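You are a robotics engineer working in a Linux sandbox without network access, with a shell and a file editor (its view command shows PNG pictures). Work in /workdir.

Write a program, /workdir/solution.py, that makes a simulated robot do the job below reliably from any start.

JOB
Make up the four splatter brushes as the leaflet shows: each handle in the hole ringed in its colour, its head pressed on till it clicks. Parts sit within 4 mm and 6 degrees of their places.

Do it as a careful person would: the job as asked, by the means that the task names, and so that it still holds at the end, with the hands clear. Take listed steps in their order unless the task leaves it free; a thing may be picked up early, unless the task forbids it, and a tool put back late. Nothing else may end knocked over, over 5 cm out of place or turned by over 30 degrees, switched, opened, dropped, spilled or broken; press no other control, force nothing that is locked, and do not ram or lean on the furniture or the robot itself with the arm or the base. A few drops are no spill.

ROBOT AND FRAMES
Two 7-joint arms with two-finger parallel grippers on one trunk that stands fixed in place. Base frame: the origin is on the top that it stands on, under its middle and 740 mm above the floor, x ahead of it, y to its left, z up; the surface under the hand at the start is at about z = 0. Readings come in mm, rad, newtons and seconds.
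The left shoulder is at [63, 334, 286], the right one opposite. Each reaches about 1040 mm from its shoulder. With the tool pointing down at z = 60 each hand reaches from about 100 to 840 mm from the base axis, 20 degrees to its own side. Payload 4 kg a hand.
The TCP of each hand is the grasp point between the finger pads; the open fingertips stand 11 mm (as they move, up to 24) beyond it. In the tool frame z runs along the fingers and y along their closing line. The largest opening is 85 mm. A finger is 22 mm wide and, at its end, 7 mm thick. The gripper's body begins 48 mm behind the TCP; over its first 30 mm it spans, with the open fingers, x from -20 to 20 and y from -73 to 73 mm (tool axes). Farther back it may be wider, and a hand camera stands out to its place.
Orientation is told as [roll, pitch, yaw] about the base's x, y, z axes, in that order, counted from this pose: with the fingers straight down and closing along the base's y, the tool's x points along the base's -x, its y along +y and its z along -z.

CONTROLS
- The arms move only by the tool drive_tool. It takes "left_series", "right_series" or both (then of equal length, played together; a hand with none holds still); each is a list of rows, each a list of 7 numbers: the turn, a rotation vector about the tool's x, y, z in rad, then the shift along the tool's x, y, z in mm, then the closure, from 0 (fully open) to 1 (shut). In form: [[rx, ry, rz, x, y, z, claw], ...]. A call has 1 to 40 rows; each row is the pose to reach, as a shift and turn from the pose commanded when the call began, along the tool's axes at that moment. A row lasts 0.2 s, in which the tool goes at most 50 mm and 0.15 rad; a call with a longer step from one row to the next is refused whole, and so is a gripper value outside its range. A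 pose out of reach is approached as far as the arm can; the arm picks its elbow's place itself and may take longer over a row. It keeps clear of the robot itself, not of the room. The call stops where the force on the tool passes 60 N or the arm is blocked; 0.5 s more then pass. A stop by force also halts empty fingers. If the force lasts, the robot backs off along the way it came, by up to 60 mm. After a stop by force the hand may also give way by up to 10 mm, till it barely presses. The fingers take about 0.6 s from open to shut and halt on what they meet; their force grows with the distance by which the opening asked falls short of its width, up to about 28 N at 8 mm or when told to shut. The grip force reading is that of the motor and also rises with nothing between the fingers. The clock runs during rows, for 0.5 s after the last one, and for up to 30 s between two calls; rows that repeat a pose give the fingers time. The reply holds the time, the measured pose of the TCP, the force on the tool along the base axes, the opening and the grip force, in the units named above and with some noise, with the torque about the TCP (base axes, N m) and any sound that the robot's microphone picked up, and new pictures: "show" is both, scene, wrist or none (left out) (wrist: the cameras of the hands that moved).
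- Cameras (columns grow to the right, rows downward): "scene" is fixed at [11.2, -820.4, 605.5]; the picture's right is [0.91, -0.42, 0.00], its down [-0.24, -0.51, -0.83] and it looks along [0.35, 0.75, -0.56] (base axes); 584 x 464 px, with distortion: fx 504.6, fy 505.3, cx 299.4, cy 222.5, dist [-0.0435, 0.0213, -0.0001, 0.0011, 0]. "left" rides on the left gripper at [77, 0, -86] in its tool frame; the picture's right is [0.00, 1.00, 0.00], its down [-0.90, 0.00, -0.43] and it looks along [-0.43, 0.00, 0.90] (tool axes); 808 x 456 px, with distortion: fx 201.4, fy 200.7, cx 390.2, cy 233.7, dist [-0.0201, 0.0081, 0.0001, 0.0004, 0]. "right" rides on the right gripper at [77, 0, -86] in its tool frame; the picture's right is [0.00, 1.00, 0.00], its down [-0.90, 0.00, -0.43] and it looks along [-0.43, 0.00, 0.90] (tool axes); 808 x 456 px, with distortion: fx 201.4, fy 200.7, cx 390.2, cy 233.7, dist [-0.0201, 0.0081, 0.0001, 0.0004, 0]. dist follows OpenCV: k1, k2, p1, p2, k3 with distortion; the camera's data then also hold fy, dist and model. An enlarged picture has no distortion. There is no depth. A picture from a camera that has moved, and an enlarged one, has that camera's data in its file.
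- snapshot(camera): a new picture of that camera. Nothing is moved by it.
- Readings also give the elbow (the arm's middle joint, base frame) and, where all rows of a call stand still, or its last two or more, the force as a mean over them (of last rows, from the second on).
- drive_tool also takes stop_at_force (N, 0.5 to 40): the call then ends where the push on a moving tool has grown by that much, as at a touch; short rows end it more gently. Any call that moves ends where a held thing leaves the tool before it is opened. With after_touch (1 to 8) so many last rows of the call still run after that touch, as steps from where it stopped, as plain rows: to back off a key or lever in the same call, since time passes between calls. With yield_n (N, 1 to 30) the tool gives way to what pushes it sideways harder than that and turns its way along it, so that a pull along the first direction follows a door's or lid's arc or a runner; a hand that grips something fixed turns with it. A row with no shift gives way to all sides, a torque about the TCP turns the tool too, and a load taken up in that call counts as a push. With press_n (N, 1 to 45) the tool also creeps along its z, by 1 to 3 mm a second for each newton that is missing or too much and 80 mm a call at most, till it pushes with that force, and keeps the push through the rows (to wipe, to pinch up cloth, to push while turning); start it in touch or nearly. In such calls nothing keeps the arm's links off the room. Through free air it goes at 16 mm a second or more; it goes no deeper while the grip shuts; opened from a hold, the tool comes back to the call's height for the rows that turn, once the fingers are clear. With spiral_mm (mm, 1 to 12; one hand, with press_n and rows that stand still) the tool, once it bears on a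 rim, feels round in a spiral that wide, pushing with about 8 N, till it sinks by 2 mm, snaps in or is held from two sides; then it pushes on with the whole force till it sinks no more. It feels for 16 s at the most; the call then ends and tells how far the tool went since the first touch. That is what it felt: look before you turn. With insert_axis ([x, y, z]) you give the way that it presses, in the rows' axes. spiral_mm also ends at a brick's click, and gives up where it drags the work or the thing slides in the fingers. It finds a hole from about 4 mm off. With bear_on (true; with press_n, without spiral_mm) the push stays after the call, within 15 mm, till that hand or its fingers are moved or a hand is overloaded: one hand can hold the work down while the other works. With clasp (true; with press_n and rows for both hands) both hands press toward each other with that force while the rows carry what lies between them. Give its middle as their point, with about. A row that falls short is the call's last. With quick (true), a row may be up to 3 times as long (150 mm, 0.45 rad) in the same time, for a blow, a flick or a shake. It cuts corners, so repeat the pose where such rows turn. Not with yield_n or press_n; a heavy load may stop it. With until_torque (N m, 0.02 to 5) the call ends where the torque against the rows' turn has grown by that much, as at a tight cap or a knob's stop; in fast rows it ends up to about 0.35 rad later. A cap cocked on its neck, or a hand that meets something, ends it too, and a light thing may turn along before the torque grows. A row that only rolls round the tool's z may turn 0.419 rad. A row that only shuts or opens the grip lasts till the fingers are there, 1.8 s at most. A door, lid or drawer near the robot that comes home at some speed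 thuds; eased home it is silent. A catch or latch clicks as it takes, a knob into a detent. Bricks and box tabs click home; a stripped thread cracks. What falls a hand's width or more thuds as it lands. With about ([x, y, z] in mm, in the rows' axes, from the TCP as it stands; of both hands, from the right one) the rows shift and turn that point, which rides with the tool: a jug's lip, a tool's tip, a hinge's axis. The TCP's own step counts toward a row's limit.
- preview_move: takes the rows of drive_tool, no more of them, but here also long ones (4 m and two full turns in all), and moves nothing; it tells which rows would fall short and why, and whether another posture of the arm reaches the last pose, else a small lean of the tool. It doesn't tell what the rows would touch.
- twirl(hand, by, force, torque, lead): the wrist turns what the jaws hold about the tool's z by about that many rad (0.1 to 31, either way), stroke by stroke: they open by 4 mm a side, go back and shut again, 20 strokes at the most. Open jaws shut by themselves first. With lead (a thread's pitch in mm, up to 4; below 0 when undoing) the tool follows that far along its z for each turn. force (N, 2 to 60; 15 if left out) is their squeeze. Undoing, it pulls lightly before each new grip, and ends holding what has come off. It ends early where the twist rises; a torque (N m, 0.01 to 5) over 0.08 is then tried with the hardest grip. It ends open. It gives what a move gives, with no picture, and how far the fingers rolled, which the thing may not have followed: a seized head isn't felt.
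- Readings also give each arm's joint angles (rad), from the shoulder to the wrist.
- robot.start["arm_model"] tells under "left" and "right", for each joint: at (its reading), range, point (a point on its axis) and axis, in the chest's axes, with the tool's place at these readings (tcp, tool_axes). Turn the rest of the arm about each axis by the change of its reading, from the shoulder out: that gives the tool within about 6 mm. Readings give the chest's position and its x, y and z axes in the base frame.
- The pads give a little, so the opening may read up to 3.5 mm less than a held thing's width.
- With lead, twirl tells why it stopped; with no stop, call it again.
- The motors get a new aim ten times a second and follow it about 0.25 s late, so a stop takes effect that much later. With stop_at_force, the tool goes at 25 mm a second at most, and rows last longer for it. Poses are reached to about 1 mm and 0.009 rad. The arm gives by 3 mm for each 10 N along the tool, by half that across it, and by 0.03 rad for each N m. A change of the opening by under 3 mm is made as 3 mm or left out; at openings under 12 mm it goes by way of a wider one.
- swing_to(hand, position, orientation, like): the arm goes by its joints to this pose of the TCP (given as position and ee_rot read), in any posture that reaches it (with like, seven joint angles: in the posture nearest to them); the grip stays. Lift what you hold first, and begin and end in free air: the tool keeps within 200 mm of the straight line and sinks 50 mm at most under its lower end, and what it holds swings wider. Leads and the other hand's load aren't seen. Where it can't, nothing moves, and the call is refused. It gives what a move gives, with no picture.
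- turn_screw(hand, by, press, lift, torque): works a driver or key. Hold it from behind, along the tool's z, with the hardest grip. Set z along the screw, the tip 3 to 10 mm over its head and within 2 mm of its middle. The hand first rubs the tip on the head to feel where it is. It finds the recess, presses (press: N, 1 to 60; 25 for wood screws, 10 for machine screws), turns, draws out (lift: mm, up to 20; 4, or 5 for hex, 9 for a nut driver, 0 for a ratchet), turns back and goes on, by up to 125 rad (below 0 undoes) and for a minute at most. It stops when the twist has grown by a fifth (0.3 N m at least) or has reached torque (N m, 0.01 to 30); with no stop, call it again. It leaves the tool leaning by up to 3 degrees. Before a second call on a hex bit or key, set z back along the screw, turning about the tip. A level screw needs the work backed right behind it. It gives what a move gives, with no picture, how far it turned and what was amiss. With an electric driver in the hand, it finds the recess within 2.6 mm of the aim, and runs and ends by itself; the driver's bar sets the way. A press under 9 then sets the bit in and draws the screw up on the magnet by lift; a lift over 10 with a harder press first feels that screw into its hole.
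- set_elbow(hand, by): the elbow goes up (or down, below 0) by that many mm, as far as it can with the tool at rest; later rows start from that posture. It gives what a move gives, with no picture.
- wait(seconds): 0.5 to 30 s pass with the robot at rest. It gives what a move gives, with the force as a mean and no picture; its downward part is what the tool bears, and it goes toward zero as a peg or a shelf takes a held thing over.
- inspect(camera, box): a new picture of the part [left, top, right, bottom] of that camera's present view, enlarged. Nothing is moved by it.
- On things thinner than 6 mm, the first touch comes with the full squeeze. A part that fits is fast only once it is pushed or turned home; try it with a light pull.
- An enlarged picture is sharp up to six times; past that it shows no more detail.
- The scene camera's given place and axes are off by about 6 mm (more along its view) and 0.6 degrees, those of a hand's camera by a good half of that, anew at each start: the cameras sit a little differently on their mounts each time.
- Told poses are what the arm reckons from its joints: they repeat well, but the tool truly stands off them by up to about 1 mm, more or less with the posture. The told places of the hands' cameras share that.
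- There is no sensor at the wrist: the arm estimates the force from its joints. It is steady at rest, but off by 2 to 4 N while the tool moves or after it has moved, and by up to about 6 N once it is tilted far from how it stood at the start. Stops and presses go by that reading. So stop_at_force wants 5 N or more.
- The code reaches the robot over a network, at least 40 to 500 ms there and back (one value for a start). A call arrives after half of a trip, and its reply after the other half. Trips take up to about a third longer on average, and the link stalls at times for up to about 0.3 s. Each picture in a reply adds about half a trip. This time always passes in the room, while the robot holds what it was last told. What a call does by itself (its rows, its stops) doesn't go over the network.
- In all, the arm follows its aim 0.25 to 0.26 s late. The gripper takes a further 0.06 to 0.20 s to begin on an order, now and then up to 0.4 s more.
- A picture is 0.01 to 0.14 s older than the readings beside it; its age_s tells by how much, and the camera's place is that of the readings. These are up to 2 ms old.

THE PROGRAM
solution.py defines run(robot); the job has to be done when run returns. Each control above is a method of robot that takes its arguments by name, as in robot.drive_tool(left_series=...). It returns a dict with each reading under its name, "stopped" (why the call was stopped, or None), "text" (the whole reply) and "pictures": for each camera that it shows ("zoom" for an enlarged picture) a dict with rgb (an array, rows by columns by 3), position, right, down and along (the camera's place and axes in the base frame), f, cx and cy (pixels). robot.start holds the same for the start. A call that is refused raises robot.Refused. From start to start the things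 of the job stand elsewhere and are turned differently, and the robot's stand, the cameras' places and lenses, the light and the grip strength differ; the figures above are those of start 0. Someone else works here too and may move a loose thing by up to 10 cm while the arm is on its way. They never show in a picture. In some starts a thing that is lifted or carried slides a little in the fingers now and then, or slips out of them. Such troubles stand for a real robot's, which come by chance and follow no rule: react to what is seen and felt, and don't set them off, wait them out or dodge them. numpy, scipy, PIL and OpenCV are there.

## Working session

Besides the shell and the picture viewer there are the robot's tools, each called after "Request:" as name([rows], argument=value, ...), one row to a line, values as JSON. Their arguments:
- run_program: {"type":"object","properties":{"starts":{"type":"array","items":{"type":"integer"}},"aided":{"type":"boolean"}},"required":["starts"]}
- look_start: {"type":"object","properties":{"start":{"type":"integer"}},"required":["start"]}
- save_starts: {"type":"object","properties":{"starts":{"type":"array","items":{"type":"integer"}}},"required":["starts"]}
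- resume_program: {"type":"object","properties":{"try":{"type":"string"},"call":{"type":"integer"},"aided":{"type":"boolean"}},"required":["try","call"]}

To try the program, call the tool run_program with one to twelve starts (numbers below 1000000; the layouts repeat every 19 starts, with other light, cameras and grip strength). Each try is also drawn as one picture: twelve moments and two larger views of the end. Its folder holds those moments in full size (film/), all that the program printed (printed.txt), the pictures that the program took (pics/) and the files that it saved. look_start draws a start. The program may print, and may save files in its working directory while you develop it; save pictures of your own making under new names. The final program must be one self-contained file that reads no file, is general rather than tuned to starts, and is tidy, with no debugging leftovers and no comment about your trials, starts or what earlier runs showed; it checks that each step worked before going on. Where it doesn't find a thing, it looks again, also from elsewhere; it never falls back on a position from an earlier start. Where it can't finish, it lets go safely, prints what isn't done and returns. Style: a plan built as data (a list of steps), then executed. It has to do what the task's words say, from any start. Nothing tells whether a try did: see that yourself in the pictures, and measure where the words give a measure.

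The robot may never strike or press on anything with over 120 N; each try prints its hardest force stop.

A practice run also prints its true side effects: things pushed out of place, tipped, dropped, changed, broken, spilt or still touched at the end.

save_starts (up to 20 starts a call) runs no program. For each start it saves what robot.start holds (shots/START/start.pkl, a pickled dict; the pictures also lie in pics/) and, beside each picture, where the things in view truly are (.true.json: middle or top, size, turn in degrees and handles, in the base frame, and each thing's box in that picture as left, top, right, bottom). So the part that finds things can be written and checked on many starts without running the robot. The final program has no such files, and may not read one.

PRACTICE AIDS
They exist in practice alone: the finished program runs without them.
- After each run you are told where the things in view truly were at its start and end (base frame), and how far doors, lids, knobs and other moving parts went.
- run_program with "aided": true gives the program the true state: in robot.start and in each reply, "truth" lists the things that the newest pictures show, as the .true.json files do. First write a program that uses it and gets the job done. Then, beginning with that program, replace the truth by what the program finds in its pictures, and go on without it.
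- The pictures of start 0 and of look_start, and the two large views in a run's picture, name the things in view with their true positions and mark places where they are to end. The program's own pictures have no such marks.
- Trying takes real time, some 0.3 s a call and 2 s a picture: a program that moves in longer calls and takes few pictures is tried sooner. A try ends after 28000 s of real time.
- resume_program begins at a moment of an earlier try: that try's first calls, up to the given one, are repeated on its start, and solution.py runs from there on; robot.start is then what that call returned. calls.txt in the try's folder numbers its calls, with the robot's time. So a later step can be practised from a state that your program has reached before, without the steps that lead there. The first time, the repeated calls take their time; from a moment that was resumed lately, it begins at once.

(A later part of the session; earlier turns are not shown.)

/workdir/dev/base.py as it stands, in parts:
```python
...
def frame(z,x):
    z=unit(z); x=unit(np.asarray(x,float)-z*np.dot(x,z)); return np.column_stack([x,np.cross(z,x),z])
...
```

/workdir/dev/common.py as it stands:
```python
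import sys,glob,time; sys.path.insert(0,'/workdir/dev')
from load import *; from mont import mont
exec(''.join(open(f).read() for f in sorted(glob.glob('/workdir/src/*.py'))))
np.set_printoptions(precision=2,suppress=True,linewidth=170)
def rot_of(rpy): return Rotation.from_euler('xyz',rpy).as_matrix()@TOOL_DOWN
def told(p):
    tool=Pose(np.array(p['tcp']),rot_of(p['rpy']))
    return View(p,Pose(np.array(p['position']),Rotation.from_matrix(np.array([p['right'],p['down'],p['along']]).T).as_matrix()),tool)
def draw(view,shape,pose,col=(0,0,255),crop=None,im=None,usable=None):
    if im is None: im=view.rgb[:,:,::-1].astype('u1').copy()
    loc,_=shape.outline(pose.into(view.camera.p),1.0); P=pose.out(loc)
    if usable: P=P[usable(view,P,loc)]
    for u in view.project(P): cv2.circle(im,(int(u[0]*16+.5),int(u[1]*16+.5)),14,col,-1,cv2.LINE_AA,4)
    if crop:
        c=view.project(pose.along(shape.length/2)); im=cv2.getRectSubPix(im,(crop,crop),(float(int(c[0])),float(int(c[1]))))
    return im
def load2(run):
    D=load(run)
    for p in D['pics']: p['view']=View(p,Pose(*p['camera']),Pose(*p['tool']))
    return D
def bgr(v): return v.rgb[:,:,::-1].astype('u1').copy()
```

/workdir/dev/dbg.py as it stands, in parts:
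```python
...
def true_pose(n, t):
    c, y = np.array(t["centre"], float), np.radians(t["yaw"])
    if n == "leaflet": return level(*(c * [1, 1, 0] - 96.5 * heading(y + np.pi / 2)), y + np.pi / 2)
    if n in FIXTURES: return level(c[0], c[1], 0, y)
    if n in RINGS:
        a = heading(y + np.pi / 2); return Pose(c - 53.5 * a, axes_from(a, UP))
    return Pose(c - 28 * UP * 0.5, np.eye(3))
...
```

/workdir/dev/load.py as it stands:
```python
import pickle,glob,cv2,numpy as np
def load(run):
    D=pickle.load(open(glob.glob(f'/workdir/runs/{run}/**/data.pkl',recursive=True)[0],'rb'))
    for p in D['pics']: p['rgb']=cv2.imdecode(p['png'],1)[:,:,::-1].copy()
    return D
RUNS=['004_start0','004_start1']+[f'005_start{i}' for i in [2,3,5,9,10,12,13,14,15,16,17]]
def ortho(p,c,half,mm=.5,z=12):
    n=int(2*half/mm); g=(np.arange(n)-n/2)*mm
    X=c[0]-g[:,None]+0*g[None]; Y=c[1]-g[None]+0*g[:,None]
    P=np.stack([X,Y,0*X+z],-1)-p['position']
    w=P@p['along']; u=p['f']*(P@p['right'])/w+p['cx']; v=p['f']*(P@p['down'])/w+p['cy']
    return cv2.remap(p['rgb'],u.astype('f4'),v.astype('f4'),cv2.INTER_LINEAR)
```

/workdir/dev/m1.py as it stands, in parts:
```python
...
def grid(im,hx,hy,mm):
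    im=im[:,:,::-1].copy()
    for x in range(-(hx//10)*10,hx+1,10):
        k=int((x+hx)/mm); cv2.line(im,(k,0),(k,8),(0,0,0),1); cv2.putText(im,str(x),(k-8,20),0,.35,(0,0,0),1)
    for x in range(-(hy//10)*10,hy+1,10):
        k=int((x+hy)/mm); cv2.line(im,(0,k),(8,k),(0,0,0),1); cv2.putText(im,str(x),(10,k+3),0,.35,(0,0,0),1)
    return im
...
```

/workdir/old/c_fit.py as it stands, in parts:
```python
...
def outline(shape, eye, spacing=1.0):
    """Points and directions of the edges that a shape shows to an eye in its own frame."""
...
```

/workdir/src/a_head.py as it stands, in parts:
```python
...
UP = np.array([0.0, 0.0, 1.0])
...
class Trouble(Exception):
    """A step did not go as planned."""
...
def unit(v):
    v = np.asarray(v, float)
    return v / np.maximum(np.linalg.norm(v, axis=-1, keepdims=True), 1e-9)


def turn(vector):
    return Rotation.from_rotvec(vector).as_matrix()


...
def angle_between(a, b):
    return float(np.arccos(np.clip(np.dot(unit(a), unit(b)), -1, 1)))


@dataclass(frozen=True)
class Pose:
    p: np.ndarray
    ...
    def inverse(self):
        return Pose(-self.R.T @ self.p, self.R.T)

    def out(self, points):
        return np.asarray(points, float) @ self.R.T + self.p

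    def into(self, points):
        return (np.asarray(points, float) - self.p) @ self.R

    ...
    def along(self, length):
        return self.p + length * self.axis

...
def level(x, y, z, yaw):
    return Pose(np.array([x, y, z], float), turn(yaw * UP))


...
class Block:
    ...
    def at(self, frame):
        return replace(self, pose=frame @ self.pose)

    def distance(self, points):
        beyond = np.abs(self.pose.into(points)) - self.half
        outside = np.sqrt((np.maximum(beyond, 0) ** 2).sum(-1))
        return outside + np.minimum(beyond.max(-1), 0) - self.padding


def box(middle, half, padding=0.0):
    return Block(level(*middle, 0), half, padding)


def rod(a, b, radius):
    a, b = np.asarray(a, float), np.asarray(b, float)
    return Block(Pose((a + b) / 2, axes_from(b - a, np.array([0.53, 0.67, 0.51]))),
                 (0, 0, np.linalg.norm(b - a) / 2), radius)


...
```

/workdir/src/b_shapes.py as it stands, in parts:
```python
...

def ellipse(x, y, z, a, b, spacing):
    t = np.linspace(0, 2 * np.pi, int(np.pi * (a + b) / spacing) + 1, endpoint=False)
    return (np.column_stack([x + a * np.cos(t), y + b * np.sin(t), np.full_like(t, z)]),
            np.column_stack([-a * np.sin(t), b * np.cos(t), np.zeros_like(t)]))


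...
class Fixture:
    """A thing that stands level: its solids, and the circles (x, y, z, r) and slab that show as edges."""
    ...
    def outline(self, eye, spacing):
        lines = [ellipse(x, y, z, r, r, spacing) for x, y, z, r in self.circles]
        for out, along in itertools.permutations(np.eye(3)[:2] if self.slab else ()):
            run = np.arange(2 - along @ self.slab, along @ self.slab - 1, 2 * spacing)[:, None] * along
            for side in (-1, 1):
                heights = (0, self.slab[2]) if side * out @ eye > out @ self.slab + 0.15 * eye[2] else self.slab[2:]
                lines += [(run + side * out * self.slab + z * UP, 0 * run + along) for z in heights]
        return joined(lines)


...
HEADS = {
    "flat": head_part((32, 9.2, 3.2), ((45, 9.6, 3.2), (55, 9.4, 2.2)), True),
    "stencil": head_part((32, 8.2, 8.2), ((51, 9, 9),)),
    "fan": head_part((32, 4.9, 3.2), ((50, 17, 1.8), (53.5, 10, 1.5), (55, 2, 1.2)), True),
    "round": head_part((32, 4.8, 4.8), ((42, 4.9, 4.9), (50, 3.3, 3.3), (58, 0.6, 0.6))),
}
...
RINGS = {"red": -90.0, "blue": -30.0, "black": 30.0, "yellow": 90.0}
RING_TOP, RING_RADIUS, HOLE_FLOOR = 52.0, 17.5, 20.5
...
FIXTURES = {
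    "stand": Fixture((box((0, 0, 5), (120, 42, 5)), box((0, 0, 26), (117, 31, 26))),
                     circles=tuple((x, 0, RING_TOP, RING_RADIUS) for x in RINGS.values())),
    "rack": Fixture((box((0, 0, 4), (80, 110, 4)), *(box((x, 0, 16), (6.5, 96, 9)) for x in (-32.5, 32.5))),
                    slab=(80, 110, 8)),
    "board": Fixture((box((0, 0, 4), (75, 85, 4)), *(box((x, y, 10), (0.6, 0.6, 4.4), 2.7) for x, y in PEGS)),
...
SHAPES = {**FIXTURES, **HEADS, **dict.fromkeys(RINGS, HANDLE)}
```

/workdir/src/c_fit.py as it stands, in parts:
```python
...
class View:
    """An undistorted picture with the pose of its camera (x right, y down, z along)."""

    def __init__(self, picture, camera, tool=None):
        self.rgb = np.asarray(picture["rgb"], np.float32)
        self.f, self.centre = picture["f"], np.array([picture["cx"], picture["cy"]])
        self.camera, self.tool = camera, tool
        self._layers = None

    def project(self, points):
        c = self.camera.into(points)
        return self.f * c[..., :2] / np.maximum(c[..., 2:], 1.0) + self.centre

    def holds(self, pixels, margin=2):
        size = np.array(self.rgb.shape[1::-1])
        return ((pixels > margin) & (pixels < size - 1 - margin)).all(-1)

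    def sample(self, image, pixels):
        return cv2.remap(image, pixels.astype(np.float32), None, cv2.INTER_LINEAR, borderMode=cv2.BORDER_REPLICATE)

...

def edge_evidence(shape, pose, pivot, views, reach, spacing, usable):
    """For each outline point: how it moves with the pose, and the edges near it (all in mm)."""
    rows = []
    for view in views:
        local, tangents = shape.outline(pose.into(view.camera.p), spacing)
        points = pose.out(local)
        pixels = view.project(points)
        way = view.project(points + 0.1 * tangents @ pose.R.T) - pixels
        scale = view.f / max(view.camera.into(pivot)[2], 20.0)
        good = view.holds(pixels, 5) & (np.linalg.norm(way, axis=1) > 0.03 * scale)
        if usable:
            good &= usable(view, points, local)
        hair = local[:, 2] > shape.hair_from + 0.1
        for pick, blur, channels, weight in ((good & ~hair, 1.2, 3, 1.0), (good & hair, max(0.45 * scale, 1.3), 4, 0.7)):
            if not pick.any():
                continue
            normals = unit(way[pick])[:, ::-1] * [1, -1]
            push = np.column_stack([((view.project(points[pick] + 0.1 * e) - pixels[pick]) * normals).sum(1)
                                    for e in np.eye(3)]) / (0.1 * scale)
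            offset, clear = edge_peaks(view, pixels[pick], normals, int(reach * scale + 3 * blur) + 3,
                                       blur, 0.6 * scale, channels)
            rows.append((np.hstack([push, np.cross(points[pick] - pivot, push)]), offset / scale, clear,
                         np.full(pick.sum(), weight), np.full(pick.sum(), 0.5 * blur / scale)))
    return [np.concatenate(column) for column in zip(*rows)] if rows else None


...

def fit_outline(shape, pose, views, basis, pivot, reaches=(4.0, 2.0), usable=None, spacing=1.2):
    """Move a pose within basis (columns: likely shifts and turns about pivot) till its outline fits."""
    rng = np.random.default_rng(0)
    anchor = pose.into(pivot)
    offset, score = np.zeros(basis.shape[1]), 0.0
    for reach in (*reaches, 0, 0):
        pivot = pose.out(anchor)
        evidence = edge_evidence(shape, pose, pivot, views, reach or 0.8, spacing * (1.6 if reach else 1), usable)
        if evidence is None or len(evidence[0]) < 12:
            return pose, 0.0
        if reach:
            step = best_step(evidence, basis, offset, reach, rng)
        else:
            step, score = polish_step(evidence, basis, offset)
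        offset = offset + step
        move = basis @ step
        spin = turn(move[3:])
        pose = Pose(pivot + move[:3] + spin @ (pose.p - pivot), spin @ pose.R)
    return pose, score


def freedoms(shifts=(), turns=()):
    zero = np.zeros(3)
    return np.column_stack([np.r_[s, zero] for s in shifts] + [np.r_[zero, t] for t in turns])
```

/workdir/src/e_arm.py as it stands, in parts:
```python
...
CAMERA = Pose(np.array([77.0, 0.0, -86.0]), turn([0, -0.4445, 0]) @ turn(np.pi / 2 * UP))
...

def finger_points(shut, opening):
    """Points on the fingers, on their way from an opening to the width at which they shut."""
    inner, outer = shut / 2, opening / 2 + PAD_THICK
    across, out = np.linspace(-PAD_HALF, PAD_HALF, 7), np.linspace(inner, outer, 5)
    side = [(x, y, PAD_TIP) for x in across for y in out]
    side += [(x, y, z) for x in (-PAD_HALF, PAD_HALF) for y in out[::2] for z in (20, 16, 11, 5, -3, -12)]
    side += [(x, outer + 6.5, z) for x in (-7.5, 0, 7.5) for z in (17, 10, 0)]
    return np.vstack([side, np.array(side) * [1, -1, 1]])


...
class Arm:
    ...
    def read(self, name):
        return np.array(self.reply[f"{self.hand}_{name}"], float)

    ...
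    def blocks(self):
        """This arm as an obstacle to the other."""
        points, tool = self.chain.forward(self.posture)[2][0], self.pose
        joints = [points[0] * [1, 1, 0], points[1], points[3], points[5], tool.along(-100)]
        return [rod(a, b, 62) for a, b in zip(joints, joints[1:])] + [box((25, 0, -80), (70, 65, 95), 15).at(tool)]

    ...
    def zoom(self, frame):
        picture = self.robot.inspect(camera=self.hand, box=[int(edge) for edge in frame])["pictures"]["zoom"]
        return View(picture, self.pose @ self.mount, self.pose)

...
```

```bash
cd /workdir && cat >> dev/common.py <<'E'
RUNS2=sorted([f.split('/')[-1] for f in glob.glob('/workdir/runs/01[456]_start*')],key=lambda r:int(r.split('start')[1]))
exec(open('/workdir/dev/dbg.py').read())
E
cd dev && cat > t7.py <<'E'
from common import *
def tint(rgb):
    r,g,b=np.moveaxis(np.log(rgb+8),-1,0); return np.dstack([(r+g+b)/3,r-g,b-g])
S={}
for r in RUNS2:
    D=load2(r); T=D['truth']
    for p in D['pics']:
        if p['tag']!='survey': continue
        v=p['view']; t=tint(cv2.GaussianBlur(v.rgb,(0,0),.8))
        G=np.stack(np.meshgrid(np.arange(120,440,8.),v.tool.p[1]+np.arange(-250,250,8.),[0.],indexing='ij'),-1).reshape(1,-1,3)
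        u=v.project(G); m=v.sample(t,u)[v.holds(u)]
        mat=np.median(m,0); green=m[m[:,1]<np.percentile(m[:,1],50)]; mat2=np.median(green,0)
        S.setdefault('MAT',[]).append(mat2); S.setdefault('dMAT',[]).append(mat-mat2)
        def add(k,P):
            u=v.project(np.array(P)[None]); 
            if v.holds(u).all(): S.setdefault(k,[]).append(np.median(v.sample(t,u)[0],0)-mat2)
        st=true_pose('stand',T['stand'])
        for c,x in RINGS.items():
            add('ring '+c,st.out(ellipse(x,0,52,13.5,13.5,3)[0])); add('handle '+c,true_pose(c,T[c]).along(np.arange(10,90,5.)[:,None]))
        add('wood stand',st.out([[x,0,52] for x in(-60,0,60)])); add('wood board',true_pose('board',T['board']).out(ellipse(0,0,8,60,60,10)[0]))
        add('wood rack',true_pose('rack',T['rack']).out([[x,y,8] for x in(-68,68) for y in(-90,0,90)]))
        add('paper',true_pose('leaflet',T['leaflet']).out([[.51*z,y,z] for z in(10,20,30) for y in np.arange(-150,150,20)]))
        add('mat',[[x,v.tool.p[1]+y,0] for x in(130,) for y in (-100,0,100)])
for k,a in S.items():
    a=np.array(a); print('%-14s'%k,len(a),a.min(0),np.median(a,0),a.max(0))
E
python t7.py
```

```text
MAT            76 [ 4.65 -0.21 -0.15] [ 4.92 -0.12 -0.06] [ 5.23 -0.04  0.01]
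dMAT           76 [-0.04  0.   -0.  ] [-0.01  0.01 -0.  ] [0.06 0.01 0.  ]
ring red       61 [-0.57  0.41 -0.27] [-0.31  0.84 -0.07] [-0.07  1.2   0.13]
handle red     49 [-0.7   0.88 -0.03] [-0.52  1.16  0.11] [-0.09  1.36  0.15]
ring blue      65 [-0.29 -0.36 -0.12] [-0.11  0.01  0.38] [0.08 0.29 0.65]
handle blue    44 [-0.64 -0.43  0.15] [-0.31 -0.32  0.61] [-0.03  0.14  0.66]
ring black     63 [-0.88  0.13 -0.23] [-0.5   0.24 -0.09] [-0.18  0.31  0.07]
handle black   54 [-1.1   0.1  -0.13] [-0.92  0.13  0.07] [-0.47  0.25  0.1 ]
ring yellow    61 [-0.27  0.21 -1.15] [-0.01  0.26 -0.7 ] [ 0.2   0.29 -0.37]
handle yellow  46 [-0.41  0.21 -1.3 ] [-0.22  0.25 -1.04] [ 0.15  0.28 -0.66]
wood stand     60 [-0.16  0.27 -0.28] [ 0.05  0.3  -0.24] [ 0.21  0.34 -0.18]
wood rack      42 [-0.29  0.26 -0.28] [-0.16  0.31 -0.26] [-0.03  0.33 -0.18]
paper          44 [ 0.07  0.11 -0.01] [0.23 0.13 0.01] [0.36 0.15 0.03]
mat            76 [-0.04 -0.01 -0.01] [0.05 0.   0.  ] [0.17 0.02 0.02]
wood board     44 [-0.22  0.28 -0.28] [-0.06  0.3  -0.25] [ 0.1   0.33 -0.21]
```

```bash
cd /workdir && cat > src/d_survey.py <<'E'


# ---------------------------------------------------------------- finding things by their colours

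def ramp(value, low, high):
    return np.clip((value - low) / (high - low), 0, 1)


def tints(rgb):
    """Log brightness, and red and blue against green."""
    r, g, b = np.moveaxis(np.log(rgb + 8), -1, 0)
    return np.stack([(r + g + b) / 3, r - g, b - g], -1)


def colours(tint):
    """How much each pixel looks like each material, from its tint against the green mat's."""
    light, warm, cool = np.moveaxis(tint, -1, 0)
    red, blue = ramp(warm, 0.5, 0.8), ramp(cool - warm, 0.3, 0.6)
    yellow = ramp(-cool, 0.45, 0.65) * (1 - red)
    plain = (1 - red) * (1 - blue) * (1 - yellow)
    mat = 1 - ramp(np.hypot(warm, cool), 0.05, 0.1)
    return {"red": red, "blue": blue, "yellow": yellow, "mat": mat, "thing": 1 - mat,
            "black": plain * (1 - mat) * ramp(-light, 0.3, 0.55) * ramp(cool, -0.2, -0.08),
            "wood": plain * ramp(warm - cool, 0.3, 0.45),
            "metal": plain * ramp(0.65 * warm + 0.76 * cool, 0.035, 0.08) * ramp(light, -0.45, -0.15)}


def patch(colour, height, x, half, rim, weight=1.0):
    """Stamp rows (colour, height, x, half size, weight) for a rectangle that stands out from its rim."""
    outer = np.add(half, rim)
    share = np.prod(half) / (np.prod(outer) - np.prod(half))
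    return [(colour, height, x, half, weight * (1 + share)), (colour, height, x, outer, -weight * (1 + share))]


def handle_stamp(colour, height):
    return patch(colour, height, 0, (47, 6), 12) + patch("metal", height, 53, (6, 3.5), 7, 0.25)


STAMPS = {
    "leaflet": [("metal", 5, 12, (12, 210), 1.0), ("thing", 5, -12, (12, 235), -1.0)],
    "stand": [row for colour, x in RINGS.items() for row in patch(colour, RING_TOP, x, (15, 15), 9, 0.25)],
    "rack": patch("thing", 8, 0, (80, 110), 10, 0.5) + patch("wood", 8, 0, (80, 110), 10, 0.5),
    "board": patch("thing", 8, 0, (75, 85), 10, 0.5) + patch("wood", 8, 0, (75, 85), 10, 0.5),
}


class Chart:
    """The colours in some views, laid flat on a grid over the table."""

    def __init__(self, views, xs, ys, mat=None):
        self.views, self.pitch = views, xs[1] - xs[0]
        self.grid = np.stack(np.meshgrid(xs, ys, [0.0], indexing="ij"), -1)[:, :, 0]
        self.tints = [tints(cv2.GaussianBlur(view.rgb, (0, 0), 0.7)) for view in views]
        self.mat = self.mat_tint() if mat is None else mat
        self.colours = [colours((tint - self.mat).astype(np.float32)) for tint in self.tints]
        self.shown = [np.ones(view.rgb.shape[:2], np.float32) for view in views]

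    def mat_tint(self):
        samples = []
        for view, tint in zip(self.views, self.tints):
            pixels = view.project(self.grid)
            near = np.linalg.norm(self.grid - view.camera.p * [1, 1, 0], axis=-1) < 250
            samples.append(view.sample(tint, pixels)[view.holds(pixels) & near])
        samples = np.vstack(samples)
        return np.median(samples[samples[:, 1] < np.median(samples[:, 1])], axis=0)

    def hide(self, blocks):
        """Leave out the pixels that show these blocks."""
        signs = np.array(list(itertools.product((-1, 1), repeat=3)))
        for (view, shown), block in itertools.product(zip(self.views, self.shown), blocks):
            corners = view.project(block.pose.out(signs * np.add(block.half, block.padding + 3)))
            cv2.fillConvexPoly(shown, cv2.convexHull(np.clip(corners, -2e4, 2e4).astype(np.int32)), 0)

    def layer(self, colour, height):
        points, total, weights = self.grid + height * UP, 0.0, 1e-6
        for view, found, shown in zip(self.views, self.colours, self.shown):
            pixels = view.project(points)
            steep = unit(view.camera.p - points)[..., 2] ** 8
            weight = view.holds(pixels) * view.sample(shown, pixels) * steep
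            total, weights = total + weight * view.sample(found[colour], pixels), weights + weight
        return (total / weights).astype(np.float32)

    def match(self, stamp, yaws):
        """The best pose of a stamp on the chart and how well it fits."""
        layers = {row[:2]: self.layer(*row[:2]) for row in stamp}
        reach = int(max(np.hypot(abs(row[2]) + row[3][0], row[3][1]) for row in stamp) / self.pitch) + 1
        x, y = np.mgrid[-reach:reach + 1, -reach:reach + 1] * self.pitch
        best = (-np.inf, None)
        for yaw in yaws:
            u, v = x * np.cos(yaw) + y * np.sin(yaw), y * np.cos(yaw) - x * np.sin(yaw)
            kernels = dict.fromkeys(layers, 0.0)
            for colour, height, middle, half, weight in stamp:
                inside = ramp(np.minimum(half[0] - np.abs(u - middle), half[1] - np.abs(v)) / self.pitch, -0.5, 0.5)
                kernels[colour, height] += weight * inside / inside.sum()
            fit = sum(cv2.filter2D(layers[key], -1, kernels[key], borderType=cv2.BORDER_CONSTANT) for key in layers)
            cell = np.unravel_index(fit.argmax(), fit.shape)
            best = max(best, (float(fit[cell]), level(*self.grid[cell], yaw)), key=lambda found: found[0])
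        return best[::-1]

    def find(self, stamp, low, high):
        pose, _ = self.match(stamp, np.arange(low, high, 0.13))
        return self.match(stamp, yaw_of(pose) + np.linspace(-0.075, 0.075, 7))

    def shine(self, height):
        """Where there is a spot of metal of a ferrule's size."""
        metal, size = self.layer("metal", height), 1 / self.pitch
        core = cv2.GaussianBlur(metal, (0, 0), 6 * size)
        return core - 1.6 * cv2.GaussianBlur(metal, (0, 0), 25 * size)

    def ferrules(self):
        shine = self.shine(13.0)
        peaks = (shine == ndimage.maximum_filter(shine, int(22 / self.pitch) | 1)) & (shine > 0.1)
        return [(point + 13.0 * UP, float(value)) for value, point in
                sorted(zip(shine[peaks], self.grid[peaks]), key=lambda peak: -peak[0])]
E
python - <<'E'
s=open('/workdir/src/a_head.py').read()
s=s.replace('''@dataclass(frozen=True)
class Block:''','''def yaw_of(pose):
    return float(np.arctan2(pose.R[1, 0], pose.R[0, 0]))


@dataclass(frozen=True)
class Block:''')
open('/workdir/src/a_head.py','w').write(s)
E
cd dev && cat > t8.py <<'E'
from common import *
wrap=lambda a,m:(a+m/2)%m-m/2
for r in RUNS2[int(sys.argv[1])::2]:
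  D=load2(r); T=D['truth']
  for h in ('left','right'):
    V=[p['view'] for p in D['pics'] if p['tag']=='survey' and p['hand']==h]; t0=time.time()
    C=Chart(V,np.arange(70,660,2.5),np.arange(-620,560,2.5)); out=f'{r[9:]:2} {h[0]}'
    for n,(lo,hi,m) in dict(leaflet=(-.6,.6,360),stand=(0,6.28,360),rack=(0,3.14,180),board=(0,3.14,180)).items():
        if n=='rack':
            hs=''
            for c in RINGS:
                p,s=C.find(handle_stamp(c,22),0,6.28); t=true_pose(c,T[c]); hs+=' %.2f/%d/%d'%(s,np.linalg.norm((p.p-t.along(47.5))[:2]),np.degrees(angle_between(p.R[:,0],t.axis)))
            F=C.ferrules(); good=[]; bad=[]
            for P,s in F:
                d=min(np.linalg.norm((P-T[k]['centre'])[:2]) for k in HEADS); (good if d<28 else bad).append(round(s,2))
        p,s=C.find(STAMPS[n],lo,hi); t=true_pose(n,T[n]); C.hide(SHAPES[n].blocks(p)) if n!='stand' else None
        if n=='stand': st=p
        if n=='stand': keep=[x.copy() for x in C.shown]
        e=t.into(p.p)
        out+=' | %s %.2f %3d %3d %2d'%(n[:2],s,e[0],e[1],wrap(np.degrees(yaw_of(p)-yaw_of(t)),m))
        if n=='stand':
            hs=''
    print(out,'|',hs,good,bad[:3],'%.1fs'%(time.time()-t0),flush=True)
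E
(python t8.py 0 > /tmp/a0 & python t8.py 1 > /tmp/a1; wait; cat /tmp/a0 /tmp/a1)
```

```text
0  l | le 0.85   0  -6  0 | st 0.49  -5   0  0 | ra 0.77   5   2  0 | bo 0.80   3  -4  0 |  1.01/7/0 1.09/7/0 0.97/8/0 0.99/8/2 [0.62, 0.6, 0.58, 0.55] [0.47, 0.38, 0.35] 5.0s
0  r | le 0.87   0  -4  0 | st 0.47  -4  -4  0 | ra 0.78   0   2  0 | bo 0.88   0   0 -1 |  1.01/3/0 1.05/4/0 1.00/3/0 0.98/4/0 [0.61, 0.59, 0.58, 0.53] [0.66, 0.42, 0.27] 4.9s
2  l | le 0.86  -4  -1  0 | st 0.40   0  -5  0 | ra 0.83   2   0  0 | bo 0.73   0   0  0 |  1.04/1/0 1.06/1/0 1.04/2/0 1.03/2/0 [0.6, 0.58, 0.57, 0.55] [0.49, 0.3, 0.3] 4.9s
2  r | le 0.88  -1  -1 -1 | st 0.41  -3  -1  0 | ra 0.81   4   0  0 | bo 0.73   5   2  0 |  1.03/2/0 1.03/4/1 1.05/2/0 1.01/4/0 [0.61, 0.6, 0.59, 0.57] [0.43, 0.28, 0.25] 4.7s
4  l | le 0.89  -3  -2  0 | st 0.47  -3  -1  0 | ra 0.75   1  -1  0 | bo 0.79   2  -1 -1 |  1.06/1/0 1.09/3/0 1.06/2/1 1.01/3/1 [0.6, 0.59, 0.58, 0.57] [0.37, 0.35, 0.34] 4.8s
4  r | le 0.90  -3  -2  0 | st 0.44  -5   0  0 | ra 0.73   2  -3  0 | bo 0.76   2  -4 -1 |  1.03/3/0 1.09/5/1 1.04/2/0 1.00/3/1 [0.63, 0.61, 0.6, 0.59] [0.33, 0.31, 0.3] 4.8s
6  l | le 0.86   0   0  0 | st 0.45   2   3  0 | ra 0.72 532  23  6 | bo 0.66 -540 -22 84 |  1.04/0/1 1.09/3/1 1.03/1/1 1.01/2/1 [0.61, 0.61, 0.58, 0.57] [0.41, 0.31, 0.3] 5.1s
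6  r | le 0.89  -2   0 -1 | st 0.43   0   0  1 | ra 0.81  -1   0  0 | bo 0.89   0   0  0 |  1.04/2/0 1.08/2/1 1.02/0/0 1.02/2/0 [0.59, 0.59, 0.57, 0.56] [0.32, 0.3, 0.28] 4.9s
8  l | le 0.87   1  -5  0 | st 0.40   4  -4  0 | ra 0.73 483 186 20 | bo 0.65 -537 -16 68 |  1.03/1/0 1.07/3/0 1.07/2/0 1.00/1/0 [0.63, 0.62, 0.57, 0.57] [0.38, 0.35, 0.34] 4.9s
8  r | le 0.87   0   2  0 | st 0.49   0  -5  0 | ra 0.77  -2   0  0 | bo 0.85  -5   0 -1 |  1.04/4/0 1.08/3/0 1.04/2/0 1.00/4/1 [0.64, 0.62, 0.61, 0.59] [0.31, 0.3, 0.29] 5.0s
10 l | le 0.89  -3  -2  0 | st 0.47   1   2  0 | ra 0.80   4  -1  0 | bo 0.76   5   0  0 |  1.05/3/1 1.10/4/0 1.06/5/0 1.01/5/1 [0.62, 0.62, 0.6, 0.59] [0.39, 0.38, 0.35] 4.9s
10 r | le 0.88  -8  -2  0 | st 0.47   4   4  0 | ra 0.81   7  -2  0 | bo 0.78   4  -5  0 |  1.05/5/0 1.05/9/0 1.04/6/1 1.00/7/0 [0.63, 0.62, 0.61, 0.61] [0.29, 0.28, 0.27] 4.9s
12 l | le 0.90  -3   0  0 | st 0.48   0   0  0 | ra 0.82   1   0  0 | bo 0.81  -1   0  0 |  1.07/0/0 1.08/0/0 0.96/0/0 1.02/1/0 [0.62, 0.62, 0.61, 0.59] [0.38, 0.33, 0.33] 5.0s
12 r | le 0.90  -3  -1  0 | st 0.49  -2   1  0 | ra 0.80   0  -3  0 | bo 0.82  -2  -2  0 |  1.05/2/0 1.06/2/0 1.00/3/0 1.04/1/1 [0.63, 0.63, 0.62, 0.6] [0.36, 0.31, 0.3] 5.2s
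14 l | le 0.88  -4   4 -1 | st 0.50  -3  -5  0 | ra 0.77  -5  -5  0 | bo 0.80  -6  -4  0 |  1.03/6/0 1.05/6/0 1.05/4/0 1.01/5/1 [0.62, 0.62, 0.6, 0.56] [0.4, 0.38, 0.36] 5.2s
14 r | le 0.89 -11  -1  0 | st 0.46   4  -4  0 | ra 0.81   2  -5  0 | bo 0.85   1  -7  0 |  1.05/5/1 1.04/7/0 1.05/8/0 1.03/6/0 [0.62, 0.62, 0.59, 0.58] [0.35, 0.3, 0.3] 5.1s
16 l | le 0.85   0  -4  0 | st 0.52   1  -1  0 | ra 0.76   1   0  0 | bo 0.77   2   0  0 |  1.05/5/0 1.09/3/0 0.99/5/1 0.99/7/0 [0.63, 0.62, 0.59, 0.56] [0.31, 0.31, 0.3] 5.3s
16 r | le 0.84  -5  -1  0 | st 0.47  -3  -3  0 | ra 0.74 510 -47 -2 | bo 0.65 -507 -35 -87 |  1.00/6/0 1.06/8/0 0.99/4/0 0.96/6/0 [0.63, 0.62, 0.6, 0.58] [0.4, 0.38, 0.36] 5.2s
18 l | le 0.90  -1   2  0 | st 0.48   1   0  0 | ra 0.80  -3   0  0 | bo 0.85  -2   1  0 |  1.05/3/0 1.09/4/0 1.04/3/0 1.01/3/1 [0.63, 0.62, 0.62, 0.59] [0.4, 0.4, 0.37] 5.0s
18 r | le 0.87   1   2  0 | st 0.41   2   5  0 | ra 0.77 533  77  6 | bo 0.66 -548 -45 84 |  0.99/1/0 1.08/1/0 0.96/4/0 0.97/0/0 [0.63, 0.62, 0.61, 0.59] [0.31, 0.29, 0.29] 4.8s
1  l | le 0.88  -2   0  0 | st 0.43   2   1  0 | ra 0.79   1  -1  0 | bo 0.81  -1  -2  0 |  1.03/3/0 1.07/6/0 1.06/4/0 1.03/3/0 [0.6, 0.58, 0.55, 0.53] [0.38, 0.27, 0.25] 5.1s
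1  r | le 0.88  -4   3  0 | st 0.41   4   0  0 | ra 0.79   0  -4  0 | bo 0.84  -1  -2  0 |  1.06/5/0 1.08/6/0 1.05/4/0 1.01/3/0 [0.6, 0.6, 0.59, 0.51] [0.33, 0.29, 0.27] 4.9s
3  l | le 0.86  -6  -7  0 | st 0.52   8   0 -1 | ra 0.71 502 -156 -13 | bo 0.65 -505 -12 -79 |  1.03/6/0 1.10/5/0 1.03/5/0 1.00/6/0 [0.59, 0.59, 0.58, 0.57] [0.43, 0.38, 0.3] 4.9s
3  r | le 0.89  -5   2  0 | st 0.49   2  -4  0 | ra 0.69 492 -154 -11 | bo 0.64 -512 -12 -79 |  1.00/7/0 1.06/7/0 0.95/4/0 0.98/4/0 [0.62, 0.61, 0.61, 0.57] [0.37, 0.35, 0.33] 4.8s
5  l | le 0.86  -3  -1  0 | st 0.48  -1   1  0 | ra 0.82   1  -3  0 | bo 0.77  -1  -2  0 |  1.05/3/0 1.08/1/0 1.07/4/0 1.00/4/1 [0.62, 0.6, 0.58, 0.53] [0.44, 0.31, 0.29] 4.8s
5  r | le 0.89  -3   1  0 | st 0.49   0   3  0 | ra 0.79   0  -3  0 | bo 0.80  -3  -4  0 |  1.05/4/0 1.07/4/0 1.05/3/0 1.01/5/1 [0.6, 0.6, 0.59, 0.56] [0.32, 0.31, 0.3] 4.8s
7  l | le 0.90   0   0  0 | st 0.47  -2   1  1 | ra 0.81   1   2  0 | bo 0.75   1   0  0 |  1.05/3/1 1.06/4/1 1.06/4/1 1.02/3/0 [0.65, 0.64, 0.62, 0.6] [0.4, 0.39, 0.37] 4.9s
7  r | le 0.91  -5   5  0 | st 0.50   4  -6  0 | ra 0.78  -5  -5  0 | bo 0.78  -7  -2  0 |  1.02/6/0 1.06/6/0 1.02/5/0 0.99/7/0 [0.63, 0.63, 0.62, 0.6] [0.34, 0.3, 0.3] 5.0s
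9  l | le 0.87  -2  -3  0 | st 0.49   3   0  0 | ra 0.82   3  -2  0 | bo 0.83   3  -3  0 |  1.06/4/0 1.05/5/0 1.06/4/0 1.02/2/0 [0.61, 0.57, 0.56, 0.53] [0.36, 0.35, 0.3] 4.9s
9  r | le 0.89  -2  -6  0 | st 0.43   5   1  0 | ra 0.73 527  70 10 | bo 0.62 -511  56 78 |  1.05/6/0 1.08/5/0 1.03/6/0 1.00/6/0 [0.61, 0.6, 0.56, 0.55] [0.31, 0.3, 0.29] 5.0s
11 l | le 0.87  -2  -2  0 | st 0.47   0   2  0 | ra 0.81   0   1  0 | bo 0.87   0   1  0 |  1.07/4/0 1.03/2/0 0.95/4/0 1.04/4/0 [0.64, 0.6, 0.59, 0.59] [0.39, 0.35, 0.34] 4.9s
11 r | le 0.88   0   2 -1 | st 0.49  -1  -4  0 | ra 0.71 554 -25 -10 | bo 0.63 -548 -110 -78 |  1.03/2/0 1.06/1/0 0.99/3/0 0.99/2/0 [0.63, 0.62, 0.6, 0.6] [0.28, 0.25, 0.24] 4.9s
13 l | le 0.87  -2  -1  0 | st 0.47  -1   2  0 | ra 0.74   0  -2  0 | bo 0.81  -1  -4  0 |  1.02/5/1 1.06/6/1 0.85/4/1 0.98/5/1 [0.6, 0.58, 0.58, 0.54] [0.35, 0.33, 0.29] 4.9s
13 r | le 0.89  -2  -3  0 | st 0.50   0   0  0 | ra 0.74 514 -19 -4 | bo 0.61 -509 -48 -85 |  0.98/4/1 0.96/4/179 0.88/4/1 0.96/6/1 [0.61, 0.61, 0.6, 0.6] [0.29, 0.28, 0.28] 5.0s
15 l | le 0.90   0  -5  0 | st 0.48   0   5  0 | ra 0.81   3   1 -1 | bo 0.83   3   0  0 |  1.05/5/0 1.05/5/0 1.02/5/0 1.02/7/0 [0.6, 0.57, 0.56, 0.53] [0.33, 0.33, 0.31] 5.2s
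15 r | le 0.87  -4  -2  0 | st 0.44   6   1  0 | ra 0.75 604  50 16 | bo 0.64 -605  60 72 |  1.02/4/0 1.05/5/0 1.01/3/0 0.99/6/0 [0.62, 0.57, 0.57, 0.57] [0.35, 0.33, 0.31] 5.1s
17 l | le 0.89   3   1  0 | st 0.49  -1   2  0 | ra 0.82  -2   3  0 | bo 0.86  -1   3  0 |  1.06/5/0 1.04/4/0 1.01/3/0 1.02/5/1 [0.62, 0.6, 0.58, 0.57] [0.4, 0.36, 0.35] 5.3s
17 r | le 0.89   3  -3  0 | st 0.52   2   5  0 | ra 0.79   1   5  0 | bo 0.85   1   5  1 |  1.05/5/1 1.08/5/0 1.04/5/0 1.03/5/0 [0.63, 0.62, 0.61, 0.58] [0.59, 0.35, 0.3] 5.2s
```

```bash
cd /workdir && python - <<'E'
s=open('/workdir/src/d_survey.py').read()
s=s.replace('''def handle_stamp''','''def slab_stamp(half):
    """A wooden rectangle: the band inside its edge against the band outside."""
    return patch("wood", 8, 0, half, 10) + [row for row in patch("wood", 8, 0, np.subtract(half, 12), 12, -0.5)]


def handle_stamp''')
s=s.replace('''patch("thing", 8, 0, (80, 110), 10, 0.5) + patch("wood", 8, 0, (80, 110), 10, 0.5)''','slab_stamp((80, 110))').replace('''patch("thing", 8, 0, (75, 85), 10, 0.5) + patch("wood", 8, 0, (75, 85), 10, 0.5)''','slab_stamp((75, 85))')
s=s.replace('''[row for row in patch("wood", 8, 0, np.subtract(half, 12), 12, -0.5)]''','patch("wood", 8, 0, np.subtract(half, 12), 12, -0.7)')
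open('/workdir/src/d_survey.py','w').write(s)
E
cd dev && cat > t8.py <<'E'
from common import *
wrap=lambda a,m:(a+m/2)%m-m/2
for r in RUNS2[int(sys.argv[1])::2]:
  D=load2(r); T=D['truth']
  for h in ('left','right'):
    V=[p['view'] for p in D['pics'] if p['tag']=='survey' and p['hand']==h]; t0=time.time()
    C=Chart(V,np.arange(70,660,3.),np.arange(-620,560,3.)); out=f'{r[9:]:2} {h[0]}'
    C.hide([rod((60,y,0),(60,y,250),48) for y in (-330,330)])
    for n,(lo,hi,m) in dict(leaflet=(-.6,.6,360),stand=(0,6.28,360),rack=(0,3.14,180),board=(0,3.14,180)).items():
        if n=='stand':
            F=C.ferrules(); good=[]; bad=[]
        p,s=C.find(STAMPS[n],lo,hi); t=true_pose(n,T[n]); C.hide(SHAPES[n].blocks(p))
        e=t.into(p.p)
        if n=='rack': s2=C0=0
        if np.linalg.norm(e)>12 or s<.4: out+=' | %s %.2f %3d %3d %2d'%(n[:2],s,e[0],e[1],wrap(np.degrees(yaw_of(p)-yaw_of(t)),m))
        else: out+=' %.2f'%s
    st=true_pose('stand',T['stand'])
    for P,s in F:
        d=min(np.linalg.norm((P-T[k]['centre'])[:2]) for k in HEADS)
        if d<28: good.append(round(s,2))
        else: bad.append((round(s,2),'stand' if abs(st.into(P)[1])<70 and abs(st.into(P)[0])<140 else 'rack' if np.linalg.norm(P-T['rack']['centre'])<130 else tuple(P[:2].astype(int).tolist())))
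    print(out,'|',min(good),len(good),bad[:3],flush=True)
E
(python t8.py 0 > /tmp/a0 & python t8.py 1 > /tmp/a1; wait; cat /tmp/a0 /tmp/a1)
```

```text
0  l 0.85 0.49 0.85 0.84 | 0.54 4 [(0.5, (70, 559)), (0.35, 'rack'), (0.26, 'rack')]
0  r 0.86 0.47 0.72 0.80 | 0.53 4 [(0.67, (70, 559)), (0.27, 'rack'), (0.26, 'rack')]
2  l 0.86 | st 0.40   1  -2 -2 0.79 0.62 | 0.55 4 [(0.32, 'rack'), (0.31, 'rack'), (0.3, 'rack')]
2  r 0.87 0.41 0.79 0.64 | 0.58 4 [(0.29, 'rack'), (0.24, 'rack'), (0.23, 'rack')]
4  l 0.89 0.47 0.89 0.77 | 0.57 4 [(0.36, 'rack'), (0.35, 'rack'), (0.32, 'rack')]
4  r 0.89 0.43 0.87 0.78 | 0.59 4 [(0.33, 'rack'), (0.32, 'rack'), (0.31, 'rack')]
6  l 0.86 0.43 0.89 0.82 | 0.57 4 [(0.29, 'rack'), (0.28, 'rack'), (0.26, 'rack')]
6  r 0.88 0.42 0.78 0.79 | 0.56 4 [(0.32, 'rack'), (0.27, 'rack'), (0.26, 'rack')]
8  l 0.86 | st 0.39   3  -6  0 0.85 0.84 | 0.57 4 [(0.37, 'rack'), (0.36, (475, 43)), (0.34, 'rack')]
8  r 0.87 0.48 0.85 0.87 | 0.59 4 [(0.29, 'rack'), (0.28, 'rack'), (0.28, 'rack')]
10 l 0.89 0.44 0.84 0.78 | 0.58 4 [(0.37, 'rack'), (0.36, 'rack'), (0.33, 'rack')]
10 r 0.88 0.48 0.82 0.80 | 0.6 4 [(0.27, 'rack'), (0.27, 'rack'), (0.25, 'rack')]
12 l 0.90 0.47 0.84 0.76 | 0.59 4 [(0.33, 'rack'), (0.32, 'rack'), (0.29, 'rack')]
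12 r 0.89 0.48 0.85 0.78 | 0.61 4 [(0.31, 'rack'), (0.31, 'rack'), (0.29, 'rack')]
14 l 0.87 0.49 0.89 0.77 | 0.57 4 [(0.38, 'rack'), (0.35, 'rack'), (0.34, 'rack')]
14 r 0.88 0.45 0.77 0.73 | 0.58 4 [(0.3, 'rack'), (0.29, 'rack'), (0.28, 'rack')]
16 l 0.83 0.50 0.86 0.80 | 0.55 4 [(0.32, 'rack'), (0.3, 'rack'), (0.29, 'stand')]
16 r 0.84 0.47 0.85 0.79 | 0.58 4 [(0.4, 'stand'), (0.25, 'stand'), (0.24, 'rack')]
18 l 0.90 0.46 0.84 0.82 | 0.59 4 [(0.38, 'rack'), (0.36, 'rack'), (0.35, 'rack')]
18 r 0.87 | st 0.40   2   2 -3 0.81 0.87 | 0.6 4 [(0.32, 'rack'), (0.31, 'rack'), (0.29, 'rack')]
1  l 0.87 0.42 0.86 0.76 | 0.53 4 [(0.27, 'rack'), (0.25, 'rack'), (0.24, 'rack')]
1  r 0.88 0.40 0.83 0.76 | 0.5 4 [(0.29, 'rack'), (0.27, 'rack'), (0.25, 'rack')]
3  l 0.86 0.51 0.87 0.78 | 0.57 4 [(0.33, (583, 454)), (0.31, 'rack'), (0.28, 'rack')]
3  r 0.89 0.49 0.83 0.78 | 0.58 4 [(0.35, (589, -449)), (0.32, 'rack'), (0.31, 'rack')]
5  l 0.86 0.46 0.84 0.74 | 0.52 4 [(0.29, 'rack'), (0.27, 'rack'), (0.27, 'rack')]
5  r 0.89 0.48 0.85 0.73 | 0.56 4 [(0.3, 'rack'), (0.29, 'rack'), (0.27, 'rack')]
7  l 0.90 0.46 0.84 0.77 | 0.6 4 [(0.39, 'rack'), (0.38, 'rack'), (0.34, 'rack')]
7  r 0.89 0.49 0.87 0.80 | 0.6 4 [(0.31, 'rack'), (0.29, 'rack'), (0.28, 'rack')]
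9  l 0.88 0.48 0.83 0.81 | 0.52 4 [(0.34, 'rack'), (0.3, 'rack'), (0.28, 'stand')]
9  r 0.88 0.43 0.88 0.81 | 0.55 4 [(0.3, 'rack'), (0.3, 'rack'), (0.3, (580, -608))]
11 l 0.87 0.47 0.78 0.81 | 0.59 4 [(0.34, 'rack'), (0.33, 'rack'), (0.32, 'rack')]
11 r 0.88 0.48 0.85 0.86 | 0.6 4 [(0.24, 'rack'), (0.24, 'rack'), (0.24, 'rack')]
13 l 0.86 0.48 0.88 0.86 | 0.54 4 [(0.33, 'rack'), (0.27, 'rack'), (0.27, 'rack')]
13 r 0.89 0.49 0.85 0.86 | 0.6 4 [(0.28, 'rack'), (0.26, 'rack'), (0.25, 'rack')]
15 l 0.89 0.48 0.82 0.83 | 0.53 4 [(0.34, 'rack'), (0.32, 'rack'), (0.31, 'stand')]
15 r 0.88 0.43 0.88 0.84 | 0.56 4 [(0.34, 'rack'), (0.31, 'rack'), (0.27, 'rack')]
17 l 0.89 0.49 0.82 0.82 | 0.58 4 [(0.34, 'rack'), (0.34, 'rack'), (0.34, 'rack')]
17 r 0.88 0.51 0.80 0.83 | 0.58 4 [(0.63, (70, 559)), (0.3, 'rack'), (0.28, 'rack')]
```

```bash
cd /workdir && python - <<'E'
s=open('src/a_head.py').read()
s=s.replace('''        return outside + np.minimum(beyond.max(-1), 0) - self.padding
''','''        return outside + np.minimum(beyond.max(-1), 0) - self.padding

    def hides(self, eye, points):
        eye, half = self.pose.into(eye), np.add(self.half, self.padding)
        shares = (np.array([[-half], [half]]) - eye) / (self.pose.into(points) - eye + 1e-9)
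        enter, leave = shares.min(0).max(-1), shares.max(0).min(-1)
        return (enter < np.minimum(leave, 1)) & (leave > 0)
''')
open('src/a_head.py','w').write(s)
s=open('src/c_fit.py').read()
s=s.replace('''    def __init__(self, picture, camera, tool=None):''','''    def __init__(self, picture, camera, tool, screens):''')
s=s.replace('self.camera, self.tool = camera, tool','self.camera, self.tool, self.screens = camera, tool, screens')
s=s.replace('''    def sample(self''','''    def shows(self, points):
        hidden = [screen.hides(self.camera.p, points) for screen in self.screens]
        return self.holds(self.project(points), 5) & ~np.any(hidden, axis=0)

    def sample(self''')
s=s.replace('''        good = view.holds(pixels, 5) & (np.linalg.norm(way, axis=1) > 0.03 * scale)
        if usable:
            good &= usable(view, points, local)
''','''        good = view.shows(points) & (np.linalg.norm(way, axis=1) > 0.03 * scale)
''').replace(', spacing, usable):',', spacing):').replace('usable=None, ','').replace('(1.6 if reach else 1), usable)','(1.6 if reach else 1))')
s+='''

def fit_level(shape, pose, views, spread, reaches, rise=0.3, spacing=1.5):
    """Fit a thing that stands level: it may shift, turn about the vertical and be a little higher or lower."""
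    basis = freedoms(np.diag([spread, spread, rise]), [spread / 100 * UP])
    return fit_outline(shape, pose, views, basis, pose.p, reaches, spacing)


def ring_sightings(view, stand):
    """Where one view has the middle of each ring that it shows well, in the camera's frame."""
    stand, _ = fit_level(FIXTURES["stand"], stand, [view], 6.0, (12, 5), rise=3.0)
    for x in RINGS.values():
        ring, middle = Fixture((), ((x, 0, RING_TOP, RING_RADIUS),)), np.array([x, 0, RING_TOP])
        if view.shows(stand.out(ring.outline(None, 3.0)[0])).mean() > 0.9:
            pose, score = fit_outline(ring, stand, [view], freedoms(2 * np.eye(3)[:2]), stand.out(middle), (2.5,))
            if score > 0.35:
                yield view.tool, middle, view.camera.into(pose.out(middle))


def true_mount(views, mount, stand):
    """How the camera truly sits on the hand, from views of the stand's rings."""
    sightings = [sighting for view in views for sighting in ring_sightings(view, stand)]

    def unpack(v):
        return mount @ Pose(3 * v[:3], turn(0.006 * v[3:6])), stand @ level(*(v[6:] * [30, 30, 0.7, 0.3]))

    def misses(v):
        camera, place = unpack(v)
        rays = [((tool @ camera).into(place.out(middle)), seen) for tool, middle, seen in sightings]
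        return np.r_[np.ravel([(ray - seen * ray[2] / seen[2])[:2] for ray, seen in rays]) / 0.3, v]

    if len(sightings) < 2 * len(views):
        raise Trouble("the stand's rings are not in view")
    best = least_squares(misses, np.zeros(10), loss="soft_l1", f_scale=3.0)
    if np.percentile(np.abs(best.fun[:-10]), 85) > 4:
        raise Trouble("the views of the stand do not agree")
    return unpack(best.x)
'''
open('src/c_fit.py','w').write(s)
s=open('src/e_arm.py').read()
s=s.replace('''def finger_points(''','''def finger_blocks(opening):
    """What the fingers hide from the hand's own camera."""
    y = opening / 2
    parts = ((y + 3.3, 5, (11, 3.3, 19)), (y + 10, -5, (7.5, 4, 22)), (y + 24, -42, (20, 22, 29)))
    return [box((0, side * out, z), half, 0.7) for out, z, half in parts for side in (-1, 1)]


def finger_points(''')
s=s.replace('''        return View(picture, self.pose @ self.mount, self.pose)''','''        tool = self.pose
        return View(picture, tool @ self.mount, tool, [block.at(tool) for block in finger_blocks(self.read("grip_width"))])''')
open('src/e_arm.py','w').write(s)
s=open('dev/common.py').read()
s=s.replace("Pose(*p['tool']))","Pose(*p['tool']),[b.at(Pose(*p['tool'])) for b in finger_blocks(p.get('w',85))])").replace("    if usable: P=P[usable(view,P,loc)]\n","    P=P[view.shows(P)]\n")
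open('dev/common.py','w').write(s)
E
cd dev && cat > t9.py <<'E'
from common import *
out={}
ls=least_squares
def least_squares(*a,**k):
    global B; B=ls(*a,**k); return B
for r in RUNS2[int(sys.argv[1])::2]:
  D=load2(r); T=D['truth']; t=true_pose('stand',T['stand'])
  for h in ('left','right'):
    V=[p['view'] for p in D['pics'] if p['tag']=='cal' and p['hand']==h]; t0=time.time()
    try: m,st=true_mount(V,CAMERA,t@level(4,-4,0,.03))
    except Trouble as e: print(r,h,e); continue
    out[r,h]=(m.p,m.R,st.p,st.R); res=B.fun[:-10]*.3
    print(r[9:],h[0],len(res)//2,'t',B.x[:3]*3,'r',B.x[3:6]*.34,'stand',st.p-t.p,'%.1f'%np.degrees(yaw_of(t.inverse()@st)),'rms %.2f max %.2f'%(res.std(),abs(res).max()),'%.1fs'%(time.time()-t0))
pickle.dump(out,open(f'cal{sys.argv[1]}.pk','wb'))
E
(python t9.py 0 > /tmp/a0 & python t9.py 1 > /tmp/a1; wait; cat /tmp/a0 /tmp/a1)
```

```text
Traceback (most recent call last):
  File "/workdir/dev/t9.py", line 10, in <module>
    try: m,st=true_mount(V,CAMERA,t@level(4,-4,0,.03))
              ~~~~~~~~~~^^^^^^^^^^^^^^^^^^^^^^^^^^^^^^
  File "<string>", line 410, in true_mount
  File "<string>", line 399, in ring_sightings
  File "<string>", line 394, in fit_level
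  File "<string>", line 371, in fit_outline
  File "<string>", line 309, in edge_evidence
  File "<string>", line 208, in outline
ValueError: not enough values to unpack (expected 2, got 0)
Traceback (most recent call last):
  File "/workdir/dev/t9.py", line 10, in <module>
    try: m,st=true_mount(V,CAMERA,t@level(4,-4,0,.03))
              ~~~~~~~~~~^^^^^^^^^^^^^^^^^^^^^^^^^^^^^^
  File "<string>", line 410, in true_mount
  File "<string>", line 399, in ring_sightings
  File "<string>", line 394, in fit_level
  File "<string>", line 371, in fit_outline
  File "<string>", line 309, in edge_evidence
  File "<string>", line 208, in outline
ValueError: not enough values to unpack (expected 2, got 0)
```

```bash
cd /workdir && sed -i 's/itertools.permutations(np.eye(3)\[:2\] if self.slab else ()):/itertools.permutations(np.eye(3)[:2], 2) if self.slab else ():/' src/b_shapes.py && cd dev && (python t9.py 0 > /tmp/a0 & python t9.py 1 > /tmp/a1; wait; cat /tmp/a0 /tmp/a1)
```

```text
Traceback (most recent call last):
  File "/workdir/dev/t9.py", line 12, in <module>
    out[r,h]=(m.p,m.R,st.p,st.R); res=B.fun[:-10]*.3
                                      ^
NameError: name 'B' is not defined
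Traceback (most recent call last):
  File "/workdir/dev/t9.py", line 12, in <module>
    out[r,h]=(m.p,m.R,st.p,st.R); res=B.fun[:-10]*.3
                                      ^
NameError: name 'B' is not defined
```

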